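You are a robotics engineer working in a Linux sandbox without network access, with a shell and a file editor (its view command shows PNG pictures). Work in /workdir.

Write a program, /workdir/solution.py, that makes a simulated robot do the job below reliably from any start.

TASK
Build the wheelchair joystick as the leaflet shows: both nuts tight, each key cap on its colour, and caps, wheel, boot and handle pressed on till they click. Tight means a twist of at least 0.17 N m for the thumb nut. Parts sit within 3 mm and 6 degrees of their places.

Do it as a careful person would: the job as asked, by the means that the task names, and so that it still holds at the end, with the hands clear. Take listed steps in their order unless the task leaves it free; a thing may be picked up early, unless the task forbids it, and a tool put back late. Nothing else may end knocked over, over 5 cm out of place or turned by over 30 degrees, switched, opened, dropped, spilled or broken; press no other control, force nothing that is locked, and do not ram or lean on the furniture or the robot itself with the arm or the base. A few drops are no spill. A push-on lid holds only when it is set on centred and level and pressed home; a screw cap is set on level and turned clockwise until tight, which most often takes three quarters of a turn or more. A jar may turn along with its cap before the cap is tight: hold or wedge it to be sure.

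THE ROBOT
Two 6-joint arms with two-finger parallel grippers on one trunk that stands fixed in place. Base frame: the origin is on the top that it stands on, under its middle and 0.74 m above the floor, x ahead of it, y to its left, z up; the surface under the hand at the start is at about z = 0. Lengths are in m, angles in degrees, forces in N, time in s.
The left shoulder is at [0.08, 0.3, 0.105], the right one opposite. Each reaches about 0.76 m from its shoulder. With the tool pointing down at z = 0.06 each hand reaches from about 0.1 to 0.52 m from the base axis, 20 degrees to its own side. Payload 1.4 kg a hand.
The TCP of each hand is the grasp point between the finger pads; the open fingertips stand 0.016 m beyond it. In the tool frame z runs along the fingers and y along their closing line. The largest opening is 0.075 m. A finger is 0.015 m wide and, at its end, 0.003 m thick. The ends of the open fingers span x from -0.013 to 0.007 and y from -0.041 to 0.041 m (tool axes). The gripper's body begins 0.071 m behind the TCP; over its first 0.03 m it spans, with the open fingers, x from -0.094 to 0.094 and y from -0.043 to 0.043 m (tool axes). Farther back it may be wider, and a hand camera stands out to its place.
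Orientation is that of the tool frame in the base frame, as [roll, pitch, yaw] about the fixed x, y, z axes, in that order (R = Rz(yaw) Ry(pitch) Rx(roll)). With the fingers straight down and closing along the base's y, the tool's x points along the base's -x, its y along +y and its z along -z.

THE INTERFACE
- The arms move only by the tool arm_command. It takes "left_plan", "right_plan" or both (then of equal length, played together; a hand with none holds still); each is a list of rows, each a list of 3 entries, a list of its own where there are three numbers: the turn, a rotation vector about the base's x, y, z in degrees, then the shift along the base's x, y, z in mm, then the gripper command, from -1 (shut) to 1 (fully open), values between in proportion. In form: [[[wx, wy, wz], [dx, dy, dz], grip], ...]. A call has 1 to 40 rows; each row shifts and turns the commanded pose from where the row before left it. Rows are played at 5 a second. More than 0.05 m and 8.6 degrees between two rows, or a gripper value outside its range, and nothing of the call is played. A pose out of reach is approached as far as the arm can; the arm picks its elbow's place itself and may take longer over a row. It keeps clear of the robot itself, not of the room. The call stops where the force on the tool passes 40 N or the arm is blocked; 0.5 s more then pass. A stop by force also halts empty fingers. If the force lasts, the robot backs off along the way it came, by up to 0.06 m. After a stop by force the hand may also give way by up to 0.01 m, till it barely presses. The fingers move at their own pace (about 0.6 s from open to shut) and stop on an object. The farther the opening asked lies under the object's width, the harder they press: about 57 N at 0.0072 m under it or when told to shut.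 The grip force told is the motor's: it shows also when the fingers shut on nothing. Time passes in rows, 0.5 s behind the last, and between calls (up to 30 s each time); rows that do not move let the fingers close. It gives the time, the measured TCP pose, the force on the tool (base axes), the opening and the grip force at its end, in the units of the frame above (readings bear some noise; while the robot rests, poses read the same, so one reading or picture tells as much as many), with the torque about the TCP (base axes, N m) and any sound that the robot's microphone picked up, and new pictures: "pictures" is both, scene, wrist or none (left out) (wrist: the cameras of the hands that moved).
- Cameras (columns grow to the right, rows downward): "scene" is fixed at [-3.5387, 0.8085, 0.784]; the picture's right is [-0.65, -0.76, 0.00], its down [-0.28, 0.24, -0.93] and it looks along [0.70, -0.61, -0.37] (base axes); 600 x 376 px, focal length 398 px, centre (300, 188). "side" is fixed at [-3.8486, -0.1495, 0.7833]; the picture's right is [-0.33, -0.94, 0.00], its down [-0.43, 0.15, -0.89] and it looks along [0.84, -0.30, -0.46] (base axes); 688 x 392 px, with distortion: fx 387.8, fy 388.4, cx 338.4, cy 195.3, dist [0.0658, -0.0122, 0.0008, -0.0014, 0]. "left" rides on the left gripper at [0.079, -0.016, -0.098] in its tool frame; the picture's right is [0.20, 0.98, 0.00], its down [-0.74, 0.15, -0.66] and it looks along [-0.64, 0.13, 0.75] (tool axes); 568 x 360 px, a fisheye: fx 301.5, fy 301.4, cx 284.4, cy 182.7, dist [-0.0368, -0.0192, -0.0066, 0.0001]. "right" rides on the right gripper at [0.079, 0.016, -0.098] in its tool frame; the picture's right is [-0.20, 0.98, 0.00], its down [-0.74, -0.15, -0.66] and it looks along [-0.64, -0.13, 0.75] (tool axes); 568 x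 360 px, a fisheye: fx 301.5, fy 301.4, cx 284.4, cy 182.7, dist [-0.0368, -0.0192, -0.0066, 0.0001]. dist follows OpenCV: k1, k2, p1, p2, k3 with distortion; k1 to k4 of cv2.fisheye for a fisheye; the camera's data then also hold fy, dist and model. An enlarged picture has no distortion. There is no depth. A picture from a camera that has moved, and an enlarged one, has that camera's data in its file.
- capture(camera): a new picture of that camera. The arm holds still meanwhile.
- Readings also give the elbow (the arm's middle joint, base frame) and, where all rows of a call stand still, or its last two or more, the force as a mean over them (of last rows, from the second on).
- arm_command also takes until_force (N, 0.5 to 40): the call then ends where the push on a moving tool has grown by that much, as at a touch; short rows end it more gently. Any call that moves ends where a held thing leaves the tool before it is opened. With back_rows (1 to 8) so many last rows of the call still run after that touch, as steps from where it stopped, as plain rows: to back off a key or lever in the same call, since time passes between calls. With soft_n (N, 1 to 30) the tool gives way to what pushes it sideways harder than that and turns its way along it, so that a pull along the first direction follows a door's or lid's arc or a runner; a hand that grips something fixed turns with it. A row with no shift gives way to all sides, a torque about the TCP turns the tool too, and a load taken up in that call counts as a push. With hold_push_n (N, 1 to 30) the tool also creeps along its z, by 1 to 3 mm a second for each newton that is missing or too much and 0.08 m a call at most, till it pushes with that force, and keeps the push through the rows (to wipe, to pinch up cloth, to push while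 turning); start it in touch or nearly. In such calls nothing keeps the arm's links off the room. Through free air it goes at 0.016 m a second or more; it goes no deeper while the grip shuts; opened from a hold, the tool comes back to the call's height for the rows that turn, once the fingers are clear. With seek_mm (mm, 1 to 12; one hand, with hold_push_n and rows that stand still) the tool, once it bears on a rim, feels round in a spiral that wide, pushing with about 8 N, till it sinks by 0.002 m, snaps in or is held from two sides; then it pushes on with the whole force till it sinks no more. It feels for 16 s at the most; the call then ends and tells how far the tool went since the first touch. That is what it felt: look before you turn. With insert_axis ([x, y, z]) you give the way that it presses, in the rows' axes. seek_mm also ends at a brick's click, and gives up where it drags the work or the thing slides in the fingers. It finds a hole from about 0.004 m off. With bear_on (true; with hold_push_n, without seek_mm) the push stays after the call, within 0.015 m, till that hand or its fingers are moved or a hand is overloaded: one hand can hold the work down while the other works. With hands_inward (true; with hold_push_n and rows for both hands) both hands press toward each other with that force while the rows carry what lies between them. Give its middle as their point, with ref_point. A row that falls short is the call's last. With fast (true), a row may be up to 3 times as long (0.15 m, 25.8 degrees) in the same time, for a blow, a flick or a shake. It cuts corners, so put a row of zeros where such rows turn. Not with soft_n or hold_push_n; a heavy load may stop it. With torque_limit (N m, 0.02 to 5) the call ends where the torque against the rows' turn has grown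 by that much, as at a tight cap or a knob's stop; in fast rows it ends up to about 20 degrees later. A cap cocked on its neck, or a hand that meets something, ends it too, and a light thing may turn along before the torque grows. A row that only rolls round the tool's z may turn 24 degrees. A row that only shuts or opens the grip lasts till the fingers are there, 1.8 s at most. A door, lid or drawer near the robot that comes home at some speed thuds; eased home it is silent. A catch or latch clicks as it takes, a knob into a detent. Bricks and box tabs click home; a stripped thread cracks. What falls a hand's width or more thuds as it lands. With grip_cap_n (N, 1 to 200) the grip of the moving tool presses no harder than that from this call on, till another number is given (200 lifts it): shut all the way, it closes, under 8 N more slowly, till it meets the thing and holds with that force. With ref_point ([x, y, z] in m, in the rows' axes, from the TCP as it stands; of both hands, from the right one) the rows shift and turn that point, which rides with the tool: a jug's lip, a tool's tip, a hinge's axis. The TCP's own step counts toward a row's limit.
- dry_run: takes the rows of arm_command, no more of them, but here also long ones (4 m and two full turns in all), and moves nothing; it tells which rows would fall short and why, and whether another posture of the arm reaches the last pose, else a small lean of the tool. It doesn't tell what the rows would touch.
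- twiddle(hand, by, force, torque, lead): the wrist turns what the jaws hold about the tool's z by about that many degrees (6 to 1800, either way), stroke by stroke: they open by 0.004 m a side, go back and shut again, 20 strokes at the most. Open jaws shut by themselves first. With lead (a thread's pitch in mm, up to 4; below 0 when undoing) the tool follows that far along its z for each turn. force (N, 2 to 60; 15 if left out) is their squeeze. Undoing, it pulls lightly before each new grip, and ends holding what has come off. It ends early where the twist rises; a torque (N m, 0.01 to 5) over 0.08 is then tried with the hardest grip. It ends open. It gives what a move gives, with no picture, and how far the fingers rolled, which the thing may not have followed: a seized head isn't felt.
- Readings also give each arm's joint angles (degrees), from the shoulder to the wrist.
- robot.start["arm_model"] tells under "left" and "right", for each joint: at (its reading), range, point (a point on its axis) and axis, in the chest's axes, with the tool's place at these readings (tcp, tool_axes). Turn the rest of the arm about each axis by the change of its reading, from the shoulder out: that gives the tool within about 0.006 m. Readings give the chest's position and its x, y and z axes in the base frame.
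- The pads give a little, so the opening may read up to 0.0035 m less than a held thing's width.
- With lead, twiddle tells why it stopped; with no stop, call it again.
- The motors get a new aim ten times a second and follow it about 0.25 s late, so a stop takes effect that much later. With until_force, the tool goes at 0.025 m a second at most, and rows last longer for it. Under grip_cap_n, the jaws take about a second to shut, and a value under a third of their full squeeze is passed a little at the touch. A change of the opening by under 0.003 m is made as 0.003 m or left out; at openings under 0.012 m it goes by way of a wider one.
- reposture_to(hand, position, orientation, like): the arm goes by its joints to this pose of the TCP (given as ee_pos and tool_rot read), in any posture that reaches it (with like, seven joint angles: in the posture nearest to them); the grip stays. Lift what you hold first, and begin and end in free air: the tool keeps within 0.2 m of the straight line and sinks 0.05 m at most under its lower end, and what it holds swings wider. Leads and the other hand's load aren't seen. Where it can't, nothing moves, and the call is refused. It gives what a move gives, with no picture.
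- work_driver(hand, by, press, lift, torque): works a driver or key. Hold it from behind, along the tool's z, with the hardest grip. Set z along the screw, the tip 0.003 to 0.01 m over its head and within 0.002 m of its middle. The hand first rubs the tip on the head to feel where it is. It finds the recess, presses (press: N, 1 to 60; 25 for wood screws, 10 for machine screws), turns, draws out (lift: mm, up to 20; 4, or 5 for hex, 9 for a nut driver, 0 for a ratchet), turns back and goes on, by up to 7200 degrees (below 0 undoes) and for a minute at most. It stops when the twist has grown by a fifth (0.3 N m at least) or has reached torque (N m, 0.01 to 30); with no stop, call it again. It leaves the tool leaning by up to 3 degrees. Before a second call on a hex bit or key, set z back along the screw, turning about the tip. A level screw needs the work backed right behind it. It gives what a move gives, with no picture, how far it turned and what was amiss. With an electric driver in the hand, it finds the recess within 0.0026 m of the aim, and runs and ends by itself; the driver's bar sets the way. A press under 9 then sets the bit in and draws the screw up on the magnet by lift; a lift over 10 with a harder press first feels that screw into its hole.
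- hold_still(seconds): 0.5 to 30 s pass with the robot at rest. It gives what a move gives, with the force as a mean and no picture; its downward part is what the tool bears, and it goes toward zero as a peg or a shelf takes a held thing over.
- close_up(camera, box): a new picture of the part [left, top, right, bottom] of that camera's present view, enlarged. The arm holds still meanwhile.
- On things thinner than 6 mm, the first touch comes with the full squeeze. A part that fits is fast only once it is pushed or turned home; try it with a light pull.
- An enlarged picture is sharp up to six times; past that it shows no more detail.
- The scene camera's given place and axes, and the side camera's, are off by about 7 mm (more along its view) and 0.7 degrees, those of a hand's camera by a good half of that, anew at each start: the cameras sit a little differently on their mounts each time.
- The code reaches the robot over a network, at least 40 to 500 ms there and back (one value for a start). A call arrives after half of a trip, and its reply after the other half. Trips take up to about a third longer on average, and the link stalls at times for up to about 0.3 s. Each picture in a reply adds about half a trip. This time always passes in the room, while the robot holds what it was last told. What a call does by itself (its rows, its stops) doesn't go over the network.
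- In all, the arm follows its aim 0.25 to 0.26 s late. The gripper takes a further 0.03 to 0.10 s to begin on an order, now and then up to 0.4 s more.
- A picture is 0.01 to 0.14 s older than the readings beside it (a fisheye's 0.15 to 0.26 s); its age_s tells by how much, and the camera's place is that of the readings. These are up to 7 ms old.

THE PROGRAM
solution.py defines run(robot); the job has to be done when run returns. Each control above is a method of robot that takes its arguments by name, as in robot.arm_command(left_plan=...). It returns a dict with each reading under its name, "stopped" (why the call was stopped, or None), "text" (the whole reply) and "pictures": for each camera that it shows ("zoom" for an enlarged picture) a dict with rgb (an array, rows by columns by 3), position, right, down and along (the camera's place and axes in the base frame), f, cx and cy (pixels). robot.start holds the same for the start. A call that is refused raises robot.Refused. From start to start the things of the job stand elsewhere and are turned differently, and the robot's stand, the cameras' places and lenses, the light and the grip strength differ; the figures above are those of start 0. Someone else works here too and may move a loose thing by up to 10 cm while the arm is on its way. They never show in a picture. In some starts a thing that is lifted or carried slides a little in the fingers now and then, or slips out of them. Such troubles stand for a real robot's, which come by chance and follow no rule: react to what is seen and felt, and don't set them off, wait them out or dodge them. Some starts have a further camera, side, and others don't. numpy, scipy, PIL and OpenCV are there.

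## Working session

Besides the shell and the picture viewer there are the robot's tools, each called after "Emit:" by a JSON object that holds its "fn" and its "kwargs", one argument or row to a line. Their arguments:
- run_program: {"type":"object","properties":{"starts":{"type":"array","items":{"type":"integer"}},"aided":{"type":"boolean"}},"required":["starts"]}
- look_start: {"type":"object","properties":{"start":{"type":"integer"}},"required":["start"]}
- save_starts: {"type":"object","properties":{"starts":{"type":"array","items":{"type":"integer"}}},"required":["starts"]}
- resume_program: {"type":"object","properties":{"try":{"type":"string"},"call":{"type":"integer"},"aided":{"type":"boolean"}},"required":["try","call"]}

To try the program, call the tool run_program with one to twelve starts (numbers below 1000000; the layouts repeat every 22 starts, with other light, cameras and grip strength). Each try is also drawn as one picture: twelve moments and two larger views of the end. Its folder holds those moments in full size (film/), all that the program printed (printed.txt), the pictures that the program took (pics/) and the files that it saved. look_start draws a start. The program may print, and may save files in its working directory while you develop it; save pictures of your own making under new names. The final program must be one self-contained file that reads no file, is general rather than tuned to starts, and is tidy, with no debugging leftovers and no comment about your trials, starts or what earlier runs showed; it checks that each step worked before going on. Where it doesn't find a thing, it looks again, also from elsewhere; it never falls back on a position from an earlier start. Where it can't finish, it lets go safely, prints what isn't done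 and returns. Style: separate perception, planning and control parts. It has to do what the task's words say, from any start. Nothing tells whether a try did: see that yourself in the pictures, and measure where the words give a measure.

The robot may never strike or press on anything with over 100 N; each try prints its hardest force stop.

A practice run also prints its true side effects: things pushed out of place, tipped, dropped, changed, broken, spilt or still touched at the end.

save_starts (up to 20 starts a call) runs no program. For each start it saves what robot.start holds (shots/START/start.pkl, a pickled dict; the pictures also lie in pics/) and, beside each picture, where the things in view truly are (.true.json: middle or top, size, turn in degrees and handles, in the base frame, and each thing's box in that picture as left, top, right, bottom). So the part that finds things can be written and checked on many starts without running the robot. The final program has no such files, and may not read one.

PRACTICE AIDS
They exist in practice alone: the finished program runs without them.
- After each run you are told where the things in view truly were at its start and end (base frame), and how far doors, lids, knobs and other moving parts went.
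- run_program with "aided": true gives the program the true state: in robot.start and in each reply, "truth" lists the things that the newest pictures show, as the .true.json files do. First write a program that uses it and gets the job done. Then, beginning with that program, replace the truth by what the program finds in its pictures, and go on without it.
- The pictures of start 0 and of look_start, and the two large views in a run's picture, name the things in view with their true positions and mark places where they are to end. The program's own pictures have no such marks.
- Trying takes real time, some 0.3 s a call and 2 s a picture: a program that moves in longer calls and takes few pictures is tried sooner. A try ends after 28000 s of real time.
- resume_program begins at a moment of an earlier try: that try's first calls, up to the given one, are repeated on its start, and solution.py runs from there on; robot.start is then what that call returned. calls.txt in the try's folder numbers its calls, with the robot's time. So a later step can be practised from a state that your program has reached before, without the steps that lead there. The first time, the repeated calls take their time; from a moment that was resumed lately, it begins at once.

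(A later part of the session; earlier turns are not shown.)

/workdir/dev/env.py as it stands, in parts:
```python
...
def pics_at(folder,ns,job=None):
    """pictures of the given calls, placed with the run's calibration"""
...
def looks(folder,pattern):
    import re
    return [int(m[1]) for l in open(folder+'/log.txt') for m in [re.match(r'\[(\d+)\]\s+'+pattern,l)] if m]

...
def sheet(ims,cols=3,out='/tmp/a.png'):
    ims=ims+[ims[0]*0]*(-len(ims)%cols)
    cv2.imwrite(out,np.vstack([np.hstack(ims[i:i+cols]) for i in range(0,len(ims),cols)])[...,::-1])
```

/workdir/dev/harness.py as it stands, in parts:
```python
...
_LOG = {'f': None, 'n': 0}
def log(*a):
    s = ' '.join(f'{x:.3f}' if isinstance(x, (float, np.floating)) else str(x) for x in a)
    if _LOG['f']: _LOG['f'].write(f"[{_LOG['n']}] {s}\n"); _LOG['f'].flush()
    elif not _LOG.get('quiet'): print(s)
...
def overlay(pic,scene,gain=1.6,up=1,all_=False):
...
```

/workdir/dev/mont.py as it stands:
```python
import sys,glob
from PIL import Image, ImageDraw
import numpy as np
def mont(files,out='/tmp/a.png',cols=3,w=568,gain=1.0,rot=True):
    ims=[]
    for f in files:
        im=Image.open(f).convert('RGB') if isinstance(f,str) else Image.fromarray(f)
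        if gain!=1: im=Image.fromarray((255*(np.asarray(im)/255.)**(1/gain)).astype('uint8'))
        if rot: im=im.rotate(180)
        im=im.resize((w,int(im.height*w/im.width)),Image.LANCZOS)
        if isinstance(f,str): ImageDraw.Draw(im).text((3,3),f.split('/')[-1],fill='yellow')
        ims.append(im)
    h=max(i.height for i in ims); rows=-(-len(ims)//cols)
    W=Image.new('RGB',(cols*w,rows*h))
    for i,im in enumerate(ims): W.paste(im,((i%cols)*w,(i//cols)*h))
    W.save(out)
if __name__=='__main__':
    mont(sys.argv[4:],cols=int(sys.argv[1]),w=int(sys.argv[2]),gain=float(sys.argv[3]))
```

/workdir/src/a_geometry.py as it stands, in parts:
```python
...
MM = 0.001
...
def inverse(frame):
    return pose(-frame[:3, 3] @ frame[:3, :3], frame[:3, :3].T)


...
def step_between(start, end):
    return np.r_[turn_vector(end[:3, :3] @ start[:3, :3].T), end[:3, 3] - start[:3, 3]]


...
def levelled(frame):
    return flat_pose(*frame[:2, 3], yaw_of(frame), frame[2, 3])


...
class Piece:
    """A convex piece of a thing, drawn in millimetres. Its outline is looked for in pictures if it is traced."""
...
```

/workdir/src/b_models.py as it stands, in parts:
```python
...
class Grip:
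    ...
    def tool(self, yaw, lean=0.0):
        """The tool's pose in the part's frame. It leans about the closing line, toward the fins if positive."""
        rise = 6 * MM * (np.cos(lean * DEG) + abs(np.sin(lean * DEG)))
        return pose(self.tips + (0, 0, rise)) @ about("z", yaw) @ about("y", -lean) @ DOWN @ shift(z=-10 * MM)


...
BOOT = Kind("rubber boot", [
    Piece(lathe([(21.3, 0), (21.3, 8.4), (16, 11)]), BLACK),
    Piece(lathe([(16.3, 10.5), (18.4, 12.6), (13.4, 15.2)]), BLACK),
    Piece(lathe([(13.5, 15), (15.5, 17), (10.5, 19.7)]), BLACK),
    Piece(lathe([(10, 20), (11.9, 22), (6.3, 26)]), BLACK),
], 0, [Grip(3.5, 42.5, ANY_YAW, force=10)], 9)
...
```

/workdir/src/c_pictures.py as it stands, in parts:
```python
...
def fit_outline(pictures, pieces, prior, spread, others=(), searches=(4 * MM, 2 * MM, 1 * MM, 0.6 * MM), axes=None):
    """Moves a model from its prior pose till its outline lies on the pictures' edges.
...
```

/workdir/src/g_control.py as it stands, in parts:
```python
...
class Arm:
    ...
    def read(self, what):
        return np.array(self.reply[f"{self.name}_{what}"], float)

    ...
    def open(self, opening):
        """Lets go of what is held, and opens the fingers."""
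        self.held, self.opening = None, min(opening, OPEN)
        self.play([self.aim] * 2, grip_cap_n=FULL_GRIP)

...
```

View /tmp/a.png

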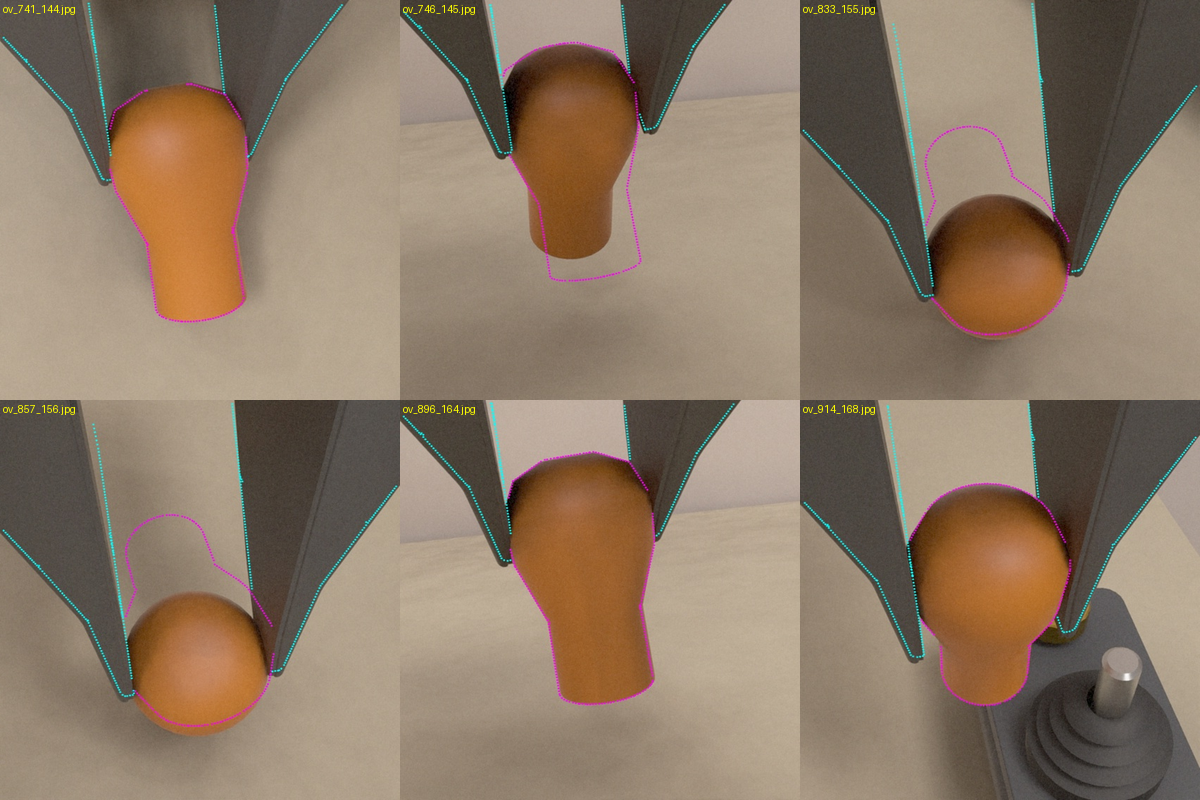

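```bash
cd /workdir; for d in runs/0*; do t=$(grep -c "\] TAKE" $d/log.txt 2>/dev/null); s=$(grep -c "SETBACK.*slipped" $d/log.txt 2>/dev/null); [ "${t:-0}" -gt 0 ] && echo -n "$(basename $d):$t/$s "; done; echo; for f in $(grep -l "slipped" runs/0*/log.txt); do echo $f; grep -B6 "SETBACK.*slipped" $f | grep -E "TRUTH|SETBACK" | cut -c1-140; done; sed -n 1,80p src/a_geometry.py
```

```text
029_start12:8/0 029_start3:10/0 029_start4:9/0 029_start6:8/0 031_start0:28/0 031_start1:14/0 031_start12:22/0 031_start15:18/1 031_start3:6/0 031_start4:16/0 031_start6:15/0 031_start9:11/1 033_start6:5/0 034_start0:18/0 034_start1:17/0 034_start10:16/0 034_start11:15/0 034_start12:20/0 034_start14:18/0 034_start18:19/0 034_start2:18/0 034_start5:23/0 034_start8:9/0 034_start9:20/1 
runs/031_start15/log.txt
[259]       TRUTH joystick cover [332. 341.  10.] yaw 83.000 tilt 0 moved [-1.  0.  0.]
[259] SETBACK the cover slipped out of the fingers
runs/031_start9/log.txt
[145]       TRUTH joystick case [ 356. -211.   28.] yaw -49.000 tilt 0 moved [ 0. -1.  0.]
[147]       TRUTH joystick case [ 352. -214.   28.] yaw -47.000 tilt 0 moved [-4. -3.  0.]
[147] SETBACK the case slipped out of the fingers
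runs/034_start9/log.txt
[798]       TRUTH stick handle [ 352. -360.   40.] yaw 139.000 tilt 79 moved [-3.  5. 25.]
[800]       TRUTH stick handle [ 423. -383.   14.] yaw 179.000 tilt 80 moved [ 71. -23. -26.]
[800] SETBACK the handle slipped out of the fingers
"""Builds the wheelchair joystick with two arms and their hand cameras.

The file has five parts: geometry, part models, perception, planning and control; the job itself comes last.
Poses are 4 x 4 matrices and lengths are in metres; only the part drawings are in millimetres.
"""
import contextlib
import copy
import functools
import itertools

import cv2
import numpy as np
from scipy import sparse
from scipy.linalg import block_diag
from scipy.ndimage import gaussian_filter1d
from scipy.sparse.csgraph import connected_components
from scipy.spatial import ConvexHull
from scipy.spatial.transform import Rotation

MM = 0.001
DEG = np.pi / 180


class Setback(Exception):
    """A step did not work; the caller may look again and retry."""


# ======================================================================================================================
# Geometry
# ======================================================================================================================

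def pose(position=(0, 0, 0), rotation=None):
    result = np.eye(4)
    result[:3, 3] = position
    if rotation is not None:
        result[:3, :3] = rotation
    return result


def turn(vector):
    return cv2.Rodrigues(np.asarray(vector, float))[0]


def turn_vector(rotation):
    return Rotation.from_matrix(rotation[:3, :3]).as_rotvec()


def shift(x=0.0, y=0.0, z=0.0):
    return pose((x, y, z))


def about(axis, degrees):
    return pose(rotation=turn(np.eye(3)["xyz".index(axis)] * degrees * DEG))


def flat_pose(x, y, yaw=0.0, z=0.0):
    return shift(x, y, z) @ about("z", yaw)


def inverse(frame):
    return pose(-frame[:3, 3] @ frame[:3, :3], frame[:3, :3].T)


def apply(frame, points):
    return np.asarray(points) @ frame[:3, :3].T + frame[:3, 3]


def nudge(frame, step):
    """The frame turned by step[:3] about its own origin and shifted by step[3:], both in the outer axes."""
    return pose(frame[:3, 3] + step[3:], turn(step[:3]) @ frame[:3, :3])


def step_between(start, end):
    return np.r_[turn_vector(end[:3, :3] @ start[:3, :3].T), end[:3, 3] - start[:3, 3]]


def distance(one, other):
    return float(np.linalg.norm(one[:2, 3] - other[:2, 3]))
```

```bash
cd /workdir; grep -E "in hand rubber" runs/034_start{5,12,1}/log.txt | cut -c1-120 | head -20; f=""; for s in 5 12 1; do for n in $(grep -E "in hand rubber" runs/034_start$s/log.txt | tail -3 | head -2| sed 's/^\[\([0-9]*\)\].*/\1/'); do f="$f $(ls runs/034_start$s/ov_${n}_* | head -1)"; done; done; python3 dev/mont.py 3 400 1.3 $f; sed -n 80,175p src/a_geometry.py
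```

```text
runs/034_start5/log.txt:[492]    in hand rubber boot firm [-0.02  0.01 -0.   -0.34 -0.27  0.  ] 0.275 slid [-0.02  0.01 
runs/034_start5/log.txt:[497]    in hand rubber boot firm [-0.01 -0.02 -0.   -0.01 -0.11 -0.68] 0.215 slid [-0.01 -0.02 
runs/034_start5/log.txt:[877]    in hand rubber boot firm [ 0.    0.04  0.   -2.66 -0.11 -0.01] 0.323 slid [ 0.    0.04 
runs/034_start5/log.txt:[881]    in hand rubber boot firm [ 0.01  0.   -0.    0.01  0.11 -1.88] 0.124 slid [ 0.02  0.   
runs/034_start5/log.txt:[889]    in hand rubber boot firm [ 0.01  0.03  0.01 -0.01  0.01 -1.58] 0.202 slid [-0.    0.02 
runs/034_start12/log.txt:[1043]    in hand rubber boot firm [-0.    0.04 -0.01 -2.25  0.02 -0.02] 0.263 slid [-0.    0.0
runs/034_start12/log.txt:[1047]    in hand rubber boot firm [ 0.03  0.03 -0.01 -0.    0.51 -4.15] 0.268 slid [ 0.03  0.0
runs/034_start12/log.txt:[1064]    in hand rubber boot firm [ 0.01  0.02  0.01 -1.17  0.02 -0.01] 0.337 slid [ 0.01  0.0
runs/034_start12/log.txt:[1068]    in hand rubber boot firm [-0.01 -0.    0.01  0.01 -0.31 -2.28] 0.315 slid [-0.01 -0. 
runs/034_start12/log.txt:[1073]    in hand rubber boot firm [ 0.    0.01 -0.01  0.    0.07 -2.18] 0.798 slid [ 0.    0.0
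runs/034_start1/log.txt:[882]    in hand rubber boot firm [-0.02  0.01  0.   -1.62 -0.27 -0.  ] 0.223 slid [-0.02  0.01 
runs/034_start1/log.txt:[887]    in hand rubber boot firm [-0.02  0.03  0.01  0.01 -0.35 -2.85] 0.210 slid [-0.02  0.03 
runs/034_start1/log.txt:[892]    in hand rubber boot firm [ 0.01  0.01  0.01 -0.   -0.07 -0.29] 0.320 slid [ 0.01  0.01 

def yaw_of(frame):
    return np.arctan2(frame[1, 0], frame[0, 0]) / DEG


def levelled(frame):
    return flat_pose(*frame[:2, 3], yaw_of(frame), frame[2, 3])


def tilt_of(frame):
    return np.arccos(np.clip(frame[2, 2], -1, 1)) / DEG


def wrap(degrees, period=360):
    return (degrees + period / 2) % period - period / 2


def unit(vectors):
    return vectors / np.maximum(np.linalg.norm(vectors, axis=-1, keepdims=True), 1e-12)


def square_up(matrix):
    u, _, v = np.linalg.svd(matrix)
    return u @ v


def cross_matrices(vectors):
    return np.cross(np.eye(3), vectors[..., None, :])


def carried(offset):
    """Turns a step of a frame into the step of another that rides with it at an offset."""
    return np.block([[np.eye(3), np.zeros((3, 3))], [-cross_matrices(np.asarray(offset)), np.eye(3)]])


class Piece:
    """A convex piece of a thing, drawn in millimetres. Its outline is looked for in pictures if it is traced."""

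    def __init__(self, points, colour, traced=True):
        self.points = np.asarray(points, float) * MM
        self.colour, self.traced = colour, traced
        hull = ConvexHull(self.points)
        self.planes, face = np.unique(hull.equations.round(7), axis=0, return_inverse=True)
        edges = [(*np.delete(corners, k), face[i], face[j])
                 for i, (corners, neighbours) in enumerate(zip(hull.simplices, hull.neighbors))
                 for k, j in enumerate(neighbours) if i < j and face[i] != face[j]]
        self.edges = np.array(edges)
        self.centre = (self.points.min(0) + self.points.max(0)) / 2
        self.radius = np.linalg.norm(self.points - self.centre, axis=1).max()

    def outline(self, eye):
        """The two ends of every edge on the outline as seen from the eye."""
        facing = self.planes[:, :3] @ eye + self.planes[:, 3] > 0
        edges = self.edges[facing[self.edges[:, 2]] != facing[self.edges[:, 3]]]
        return self.points[edges[:, 0]], self.points[edges[:, 1]]

    def hit(self, eye, rays):
        """How far each unit ray from the eye goes till it meets the piece; infinite where it misses."""
        depth = np.full(len(rays), np.inf)
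        offset = self.centre - eye
        near = np.flatnonzero(offset @ offset - (rays @ offset) ** 2 < self.radius ** 2)
        if len(near):
            slope = rays[near] @ self.planes[:, :3].T
            reach = -(self.planes[:, :3] @ eye + self.planes[:, 3]) / np.where(slope == 0, 1e-12, slope)
            enter = np.where(slope < 0, reach, -np.inf).max(1)
            leave = np.where(slope >= 0, reach, np.inf).min(1)
            depth[near] = np.where((enter < leave) & (enter > 0), enter, np.inf)
        return depth

    def gap(self, points):
        """A lower bound on each point's distance from the piece; negative inside."""
        return (points @ self.planes[:, :3].T + self.planes[:, 3]).max(1)


def lathe(profile, x=0.0, y=0.0, sides=32):
    """The corners of a round body, from (radius, height) pairs."""
    angles = np.arange(sides) * 2 * np.pi / sides
    return [(x + r * np.cos(a), y + r * np.sin(a), z) for r, z in profile for a in angles]


def slab(length, width, corner, levels, x=0.0, y=0.0):
    """The corners of a box with rounded upright edges, from (inset, height) pairs."""
    points = []
    for (inset, z), quarter in itertools.product(levels, range(4)):
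        sx, sy = [(1, 1), (-1, 1), (-1, -1), (1, -1)][quarter]
        radius = max(corner - inset, 0.0)
        for a in (quarter + np.linspace(0, 1, 6 if corner > 2 else 3)) * np.pi / 2:
            points.append((x + sx * (length / 2 - inset - radius) + radius * np.cos(a),
                           y + sy * (width / 2 - inset - radius) + radius * np.sin(a), z))
    return points


def block(length, width, bottom, top, x=0.0, y=0.0):
    return [(x + i * length / 2, y + j * width / 2, z) for i in (-1, 1) for j in (-1, 1) for z in (bottom, top)]
```

View /tmp/a.png

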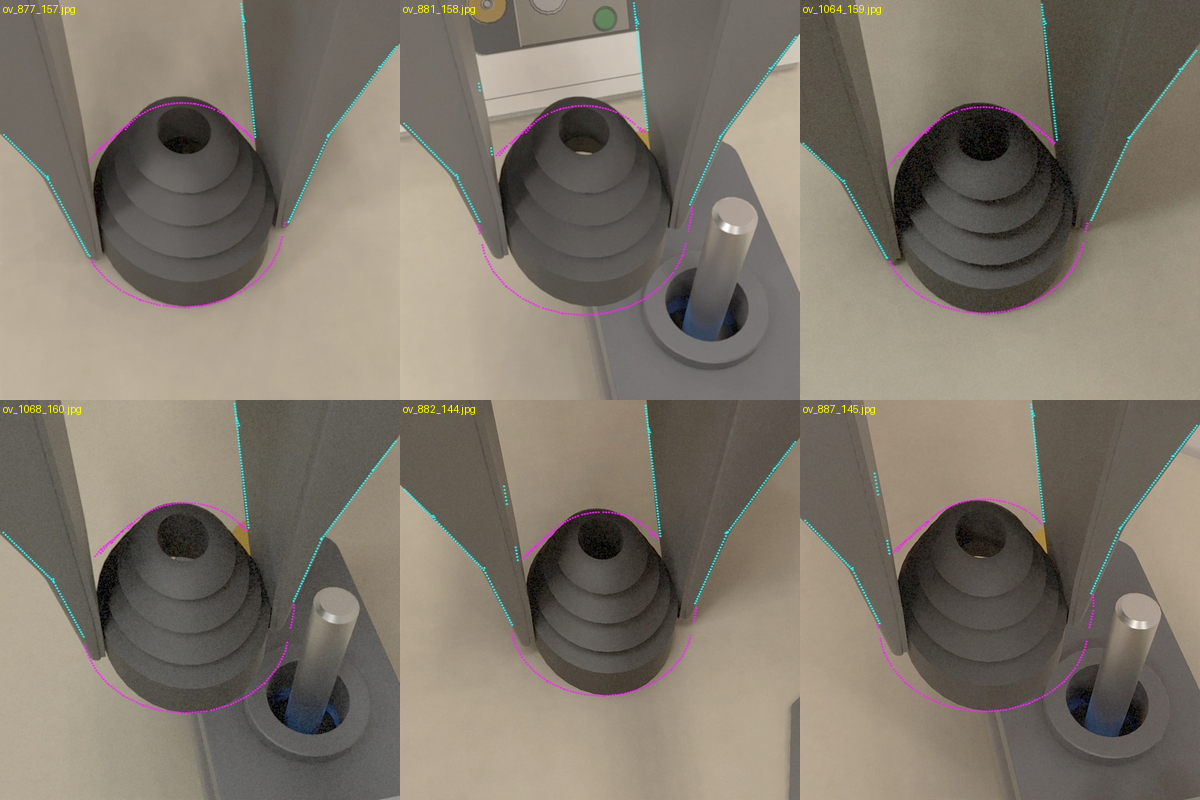

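```bash
cd /workdir; cat > /tmp/t.py <<'E'
exec(open('/workdir/dev/env.py').read())
import re
_LOG['quiet']=True
ims=[]
for s in (0,1,5,9,10,11,12,14,18):
    d=f'/workdir/runs/034_start{s}'
    ns=looks(d,'in hand rubber boot')
    L=open(d+'/log.txt').read()
    takes=[(int(m[1]),int(m[2])) for m in re.finditer(r'\[(\d+)\] TAKE rubber boot .* \w+ \d+ (-?\d+)',L)]
    t=[t for t,l in takes if l==0][-1]; n=min(k for k in ns if k>t)
    p=pics_at(d,[n])[n]
    hold=inverse(BOOT.grips[0].tool(0)); fr=p.tool@hold; fr=levelled(fr); fr[2,3]=0
    best=[]
    for sx in (1,1.04,1.08,1.12,1.16):
      for dy in (0,1,2,3,4):
        sy=(p.opening/MM+dy)/42.6
        pcs=[Piece(pc.points/MM*(sx,sy,1),pc.colour) for pc in BOOT.pieces]
        f=fit_outline([p],pcs,fr,(0.2,0.3,0.4,1.5,0.3,0.1),[p.hand],np.array([3,2,1,0.6])*MM,fr)
        best.append((round(f.support,2),sx,dy,(step_between(fr,f.pose)/U)[3:].round(1),pcs,f))
    best.sort(key=lambda e:-e[0]); print(s,round(p.opening/MM,1),[b[:4] for b in best[:3]])
    ims.append(cv2.resize(overlay(p,[(best[0][4],best[0][5].pose)]),(380,380)))
sheet(ims[:6],3)
E
python3 /tmp/t.py
```

```text
Traceback (most recent call last):
  File "/tmp/t.py", line 10, in <module>
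    t=[t for t,l in takes if l==0][-1]; n=min(k for k in ns if k>t)
      ~~~~~~~~~~~~~~~~~~~~~~~~~~~~^^^^
IndexError: list index out of range
```

View /tmp/a.png

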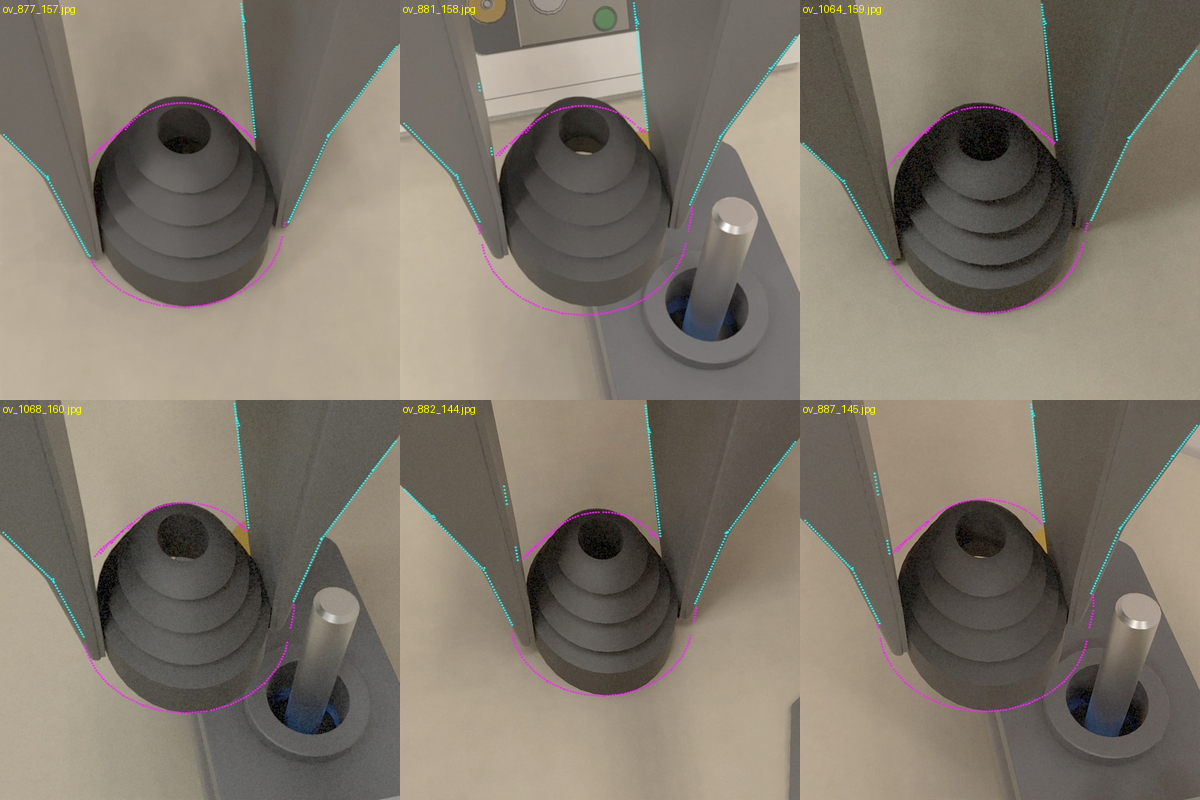

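```bash
cd /workdir; sed -i 's/\.\* \\w+ \\d+/.* (?:right|left) \\d+/' /tmp/t.py; python3 /tmp/t.py
```

```text
0 35.6 [(np.float64(0.93), 1, 0, array([0.7, 0.1, 0. ])), (np.float64(0.66), 1, 1, array([0.7, 0.2, 0. ])), (np.float64(0.62), 1.04, 0, array([ 1.4,  0.2, -0. ]))]
1 33.4 [(np.float64(0.93), 1.04, 0, array([ 1.3,  0.5, -0. ])), (np.float64(0.83), 1, 1, array([1. , 0.4, 0. ])), (np.float64(0.78), 1, 0, array([0.8, 0.3, 0. ]))]
5 35.3 [(np.float64(0.97), 1, 1, array([0.9, 1.3, 0. ])), (np.float64(0.92), 1.04, 0, array([ 1.2,  1.5, -0. ])), (np.float64(0.68), 1, 2, array([0.9, 1.3, 0. ]))]
9 34.8 [(np.float64(0.83), 1.04, 1, array([ 0.2, -1.3, -0. ])), (np.float64(0.74), 1.04, 0, array([ 0.1, -1.5, -0. ])), (np.float64(0.69), 1, 2, array([ 0.3, -0.9,  0. ]))]
10 35.7 [(np.float64(0.84), 1, 0, array([-0.4,  0.2,  0. ])), (np.float64(0.65), 1.04, 0, array([ 0. , -0.1, -0. ])), (np.float64(0.59), 1, 1, array([-0.4,  0.4,  0. ]))]
11 34.7 [(np.float64(0.88), 1.04, 1, array([ 1.5,  0.5, -0. ])), (np.float64(0.82), 1.04, 2, array([ 1.5,  0.6, -0.1])), (np.float64(0.76), 1, 2, array([1. , 0.5, 0. ]))]
12 35.7 [(np.float64(0.73), 1.04, 0, array([ 0.6,  0.6, -0. ])), (np.float64(0.69), 1, 0, array([0.3, 0.6, 0. ])), (np.float64(0.67), 1, 1, array([0.4, 0.7, 0. ]))]
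14 33.5 [(np.float64(0.83), 1.04, 0, array([ 1.5,  0.5, -0. ])), (np.float64(0.76), 1, 1, array([1.1, 0.5, 0. ])), (np.float64(0.62), 1, 0, array([0.9, 0.5, 0. ]))]
18 35.5 [(np.float64(0.97), 1.04, 0, array([ 0.9,  0.3, -0. ])), (np.float64(0.94), 1, 1, array([0.7, 0.3, 0. ])), (np.float64(0.79), 1, 0, array([0.4, 0.3, 0.1]))]
```

```bash
cd /workdir; grep -n "fit_outline" src/*.py | cut -c1-170; cat dev/ed.py; cat dev/sim.py; cat dev/simall.sh; cat dev/x_full.py; cat build.py
```

```text
src/c_pictures.py:175:def fit_outline(pictures, pieces, prior, spread, others=(), searches=(4 * MM, 2 * MM, 1 * MM, 0.6 * MM), axes=None):
src/d_calibration.py:138:    fits = [fit_outline([typical], hand, shift(x * MM, y * MM), (0.01, 0.01, 0.01, 6, 6, 6),
src/e_finding.py:147:    fits = [fit_outline(views, kind.pieces, start, (0.5, 0.5, 8, 8, 8, 3), others, searches) for start in starts]
src/e_finding.py:170:    return fit_outline([picture], kind.pieces, levelled(frame), spread, others + picture.riders,
src/e_finding.py:176:    rough = fit_outline([picture], kind.pieces, levelled(frame), (0.03, 0.03, 3, 4, 4, 0.03), others + picture.riders,
src/e_finding.py:178:    return fit_outline([picture], kind.pieces, rough.pose, (0.3, 0.3, 2, 2, 2, 0.3), others + picture.riders,
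src/e_finding.py:195:        fit = fit_outline([picture], kind.pieces, start, spread, others + [picture.hand],
src/e_finding.py:209:    fit = fit_outline([picture], pieces, seat, (0.01, 0.01, 0.01, 1.2, 1.2, 0.1), others + picture.riders,
src/e_finding.py:240:    thing.pose = fit_outline(views, thing.kind.pieces, flat_pose(*place[:2], yaw_of(thing.pose)),
src/e_finding.py:257:            fit = fit_outline([picture], kind.pieces, thing.pose, (0.2, 0.2, 0.3, 1.5, 1.5, 0.5), others,
def _path(f): return f if f.startswith(('/','src','dev')) else '/workdir/src/'+f
def sub(f,a,b,n=1):
    f=_path(f); s=open(f).read(); assert a in s,(f,a); assert n!=1 or s.count(a)==1,('ambiguous',f,a); open(f,'w').write(s.replace(a,b))
def between(f,a,b,new):
    f=_path(f); s=open(f).read(); i=s.index(a); j=s.index(b,i+1) if b else len(s); open(f,'w').write(s[:i]+new+s[j:])
exec(open('/workdir/dev/env.py').read())
_LOG['quiet']=True
class Sim(Job):
    def set(s,arm,tool): arm.aim=arm.linkage.tool(reach(arm,tool,0.0))
    def travel(s,arm,goal,margin=MARGIN):
        path=next(iter(routes(s.world,arm,goal,margin)),None)
        if path is None: raise Setback('no way '+arm.name)
        arm.aim=arm.linkage.tool(path[-1]); arm.parked=False
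    def can_take(s,thing,grasp):
        s.make_way_for(grasp.arm); return True
    def take(s,thing,grasp):
        a=grasp.arm; s.approach(thing,grasp); s.set(a,levelled(thing.pose)@grasp.tool); a.held,a.hold,a.opening=thing,inverse(grasp.tool),0; a.lift(0.028)
        s.out.append(f"{thing.kind.name.split()[0 if 'cap' in thing.kind.name else -1]}:{a.name[0]}{grasp.lean}"+(f"!{c:.1f}" if (c:=grasp_cost(s.world,thing,grasp,thing.pose))>3 else ''))
    def put(s,grasp,place):
        a=grasp.arm; s.travel(a,shift(z=0.025)@place@inverse(a.hold)); s.set(a,place@inverse(a.hold)); t=a.held; a.held=None; s.world.move(t,place); a.opening=grasp.opening; a.lift(grasp.rise)
        b,r,y=polar(s.right,place); s.out[-1]+=f">({b:.0f},{r:.2f})"
    def do(s,step):
        if step.kind.long: s.right.opening=OPEN; s.make_way_for(s.right); s.come_beside(step, inverse(step.kind.grips[0].tool(0)) @ shift(z=-8 * MM))
        t=s.fetch(step); a=s.right; seat=s.world.part(step.host).pose@step.seat
        s.come_beside(step,a.hold)
        for h in (step.clear+0.005,0):
            if reach(a,seat@shift(z=h)@inverse(a.hold),0.0) is None: raise Setback('seat unreachable')
        s.set(a,seat@inverse(a.hold)); t.pose,t.built,a.held=seat,True,None; a.opening=step.kind.grips[0].width+0.01; a.lift(step.kind.high[2]-step.kind.grips[0].tips[2]+0.014)
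        if s.out[-1].endswith(':r0'): s.out.pop()
class SimArm(Arm):
    told=property(lambda s:s.aim); width=property(lambda s:s.opening if not s.held else s.held.kind.grips[0].width)
    def follow(s,path,pace=1,rest=3): s.aim=s.linkage.tool(path[-1]); s.parked=False
def simulate(job,name):
    job.__class__=Sim; job.out=[]; t0=time.time()
    for a in job.arms: a.__class__=SimArm
    try:
        for step in STEPS: job.place_case(); job.do(step)
        res='ok'
    except Setback as e: res='FAIL '+str(e)
    b,r,y=polar(job.right,job.world.part(CASE).pose)
    print(name,res,f'{time.time()-t0:.0f}s bench({b:.0f},{r:.2f},{y:.0f})',' '.join(job.out),flush=True)
    return res
if __name__=='__main__':
    for s in map(int,sys.argv[1:]): simulate(survey_state(s),s)
cd /workdir; (timeout 570 python3 dev/sim.py 0 1 2 3 4 5 6 7 8 9 > /tmp/s1.txt 2>&1 & timeout 570 python3 dev/sim.py 10 11 12 13 14 15 16 17 18 19 > /tmp/s2.txt 2>&1; wait); cat /tmp/s1.txt /tmp/s2.txt
def rel(job):
    """true poses of the parts in the true case frame"""
    T = job.right.robot.truth
    if not T.get('joystick case'): return
    c, yaw, tilt = T['joystick case'][0]
    log('   REL', [(n, apply(inverse(flat_pose(c[0], c[1], yaw)), e[0]).round(1).tolist(), round(wrap(e[1] - yaw), 1), e[2]) for n, l in T.items() for e in l if np.linalg.norm(e[0][:2] - c[:2]) < 95 and n != 'joystick case'])
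def run(robot):
    if RESUME:
        job = resume(robot, RESUME)
    else:
        job = Job(Recorder(robot))
    left = STEPS[len(job.done):][:COUNT]
    try:
        if not RESUME:
            job.survey(); dump_state(job)
        while left:
            job.persist(left[0]); job.done.append(left.pop(0).kind.name); rel(job)
            seated, job.seated = job.seated, {}
            job.seated_list = [seated.get(step) for step in STEPS]; dump_state(job); job.seated = seated
    except (Setback, robot.Refused) as trouble:
        print(f"Stopped: {trouble}. Not done: {', '.join(step.kind.name for step in left)}.")
        log(traceback.format_exc())
    except Exception:
        print(traceback.format_exc()[-600:]); log(traceback.format_exc()); return
    job.leave()
    print('calls', _LOG['n'], 'clock', job.right.reply['clock'], 'cpu', round(time.process_time()))
import glob,sys,re
src=''.join(open(f).read() for f in sorted(glob.glob('/workdir/src/*.py')))
if sys.argv[1]=='final':
    out=''.join(l for l in src.splitlines(True) if '# DEBUG' not in l).rstrip()+'\n'
else:
    out='import os\nos.environ["OMP_NUM_THREADS"]=os.environ["OPENBLAS_NUM_THREADS"]="1"\n'+src+open('/workdir/dev/harness.py').read()+open(sys.argv[1]).read()
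open('/workdir/solution.py','w').write(out); compile(out,'solution.py','exec')
```

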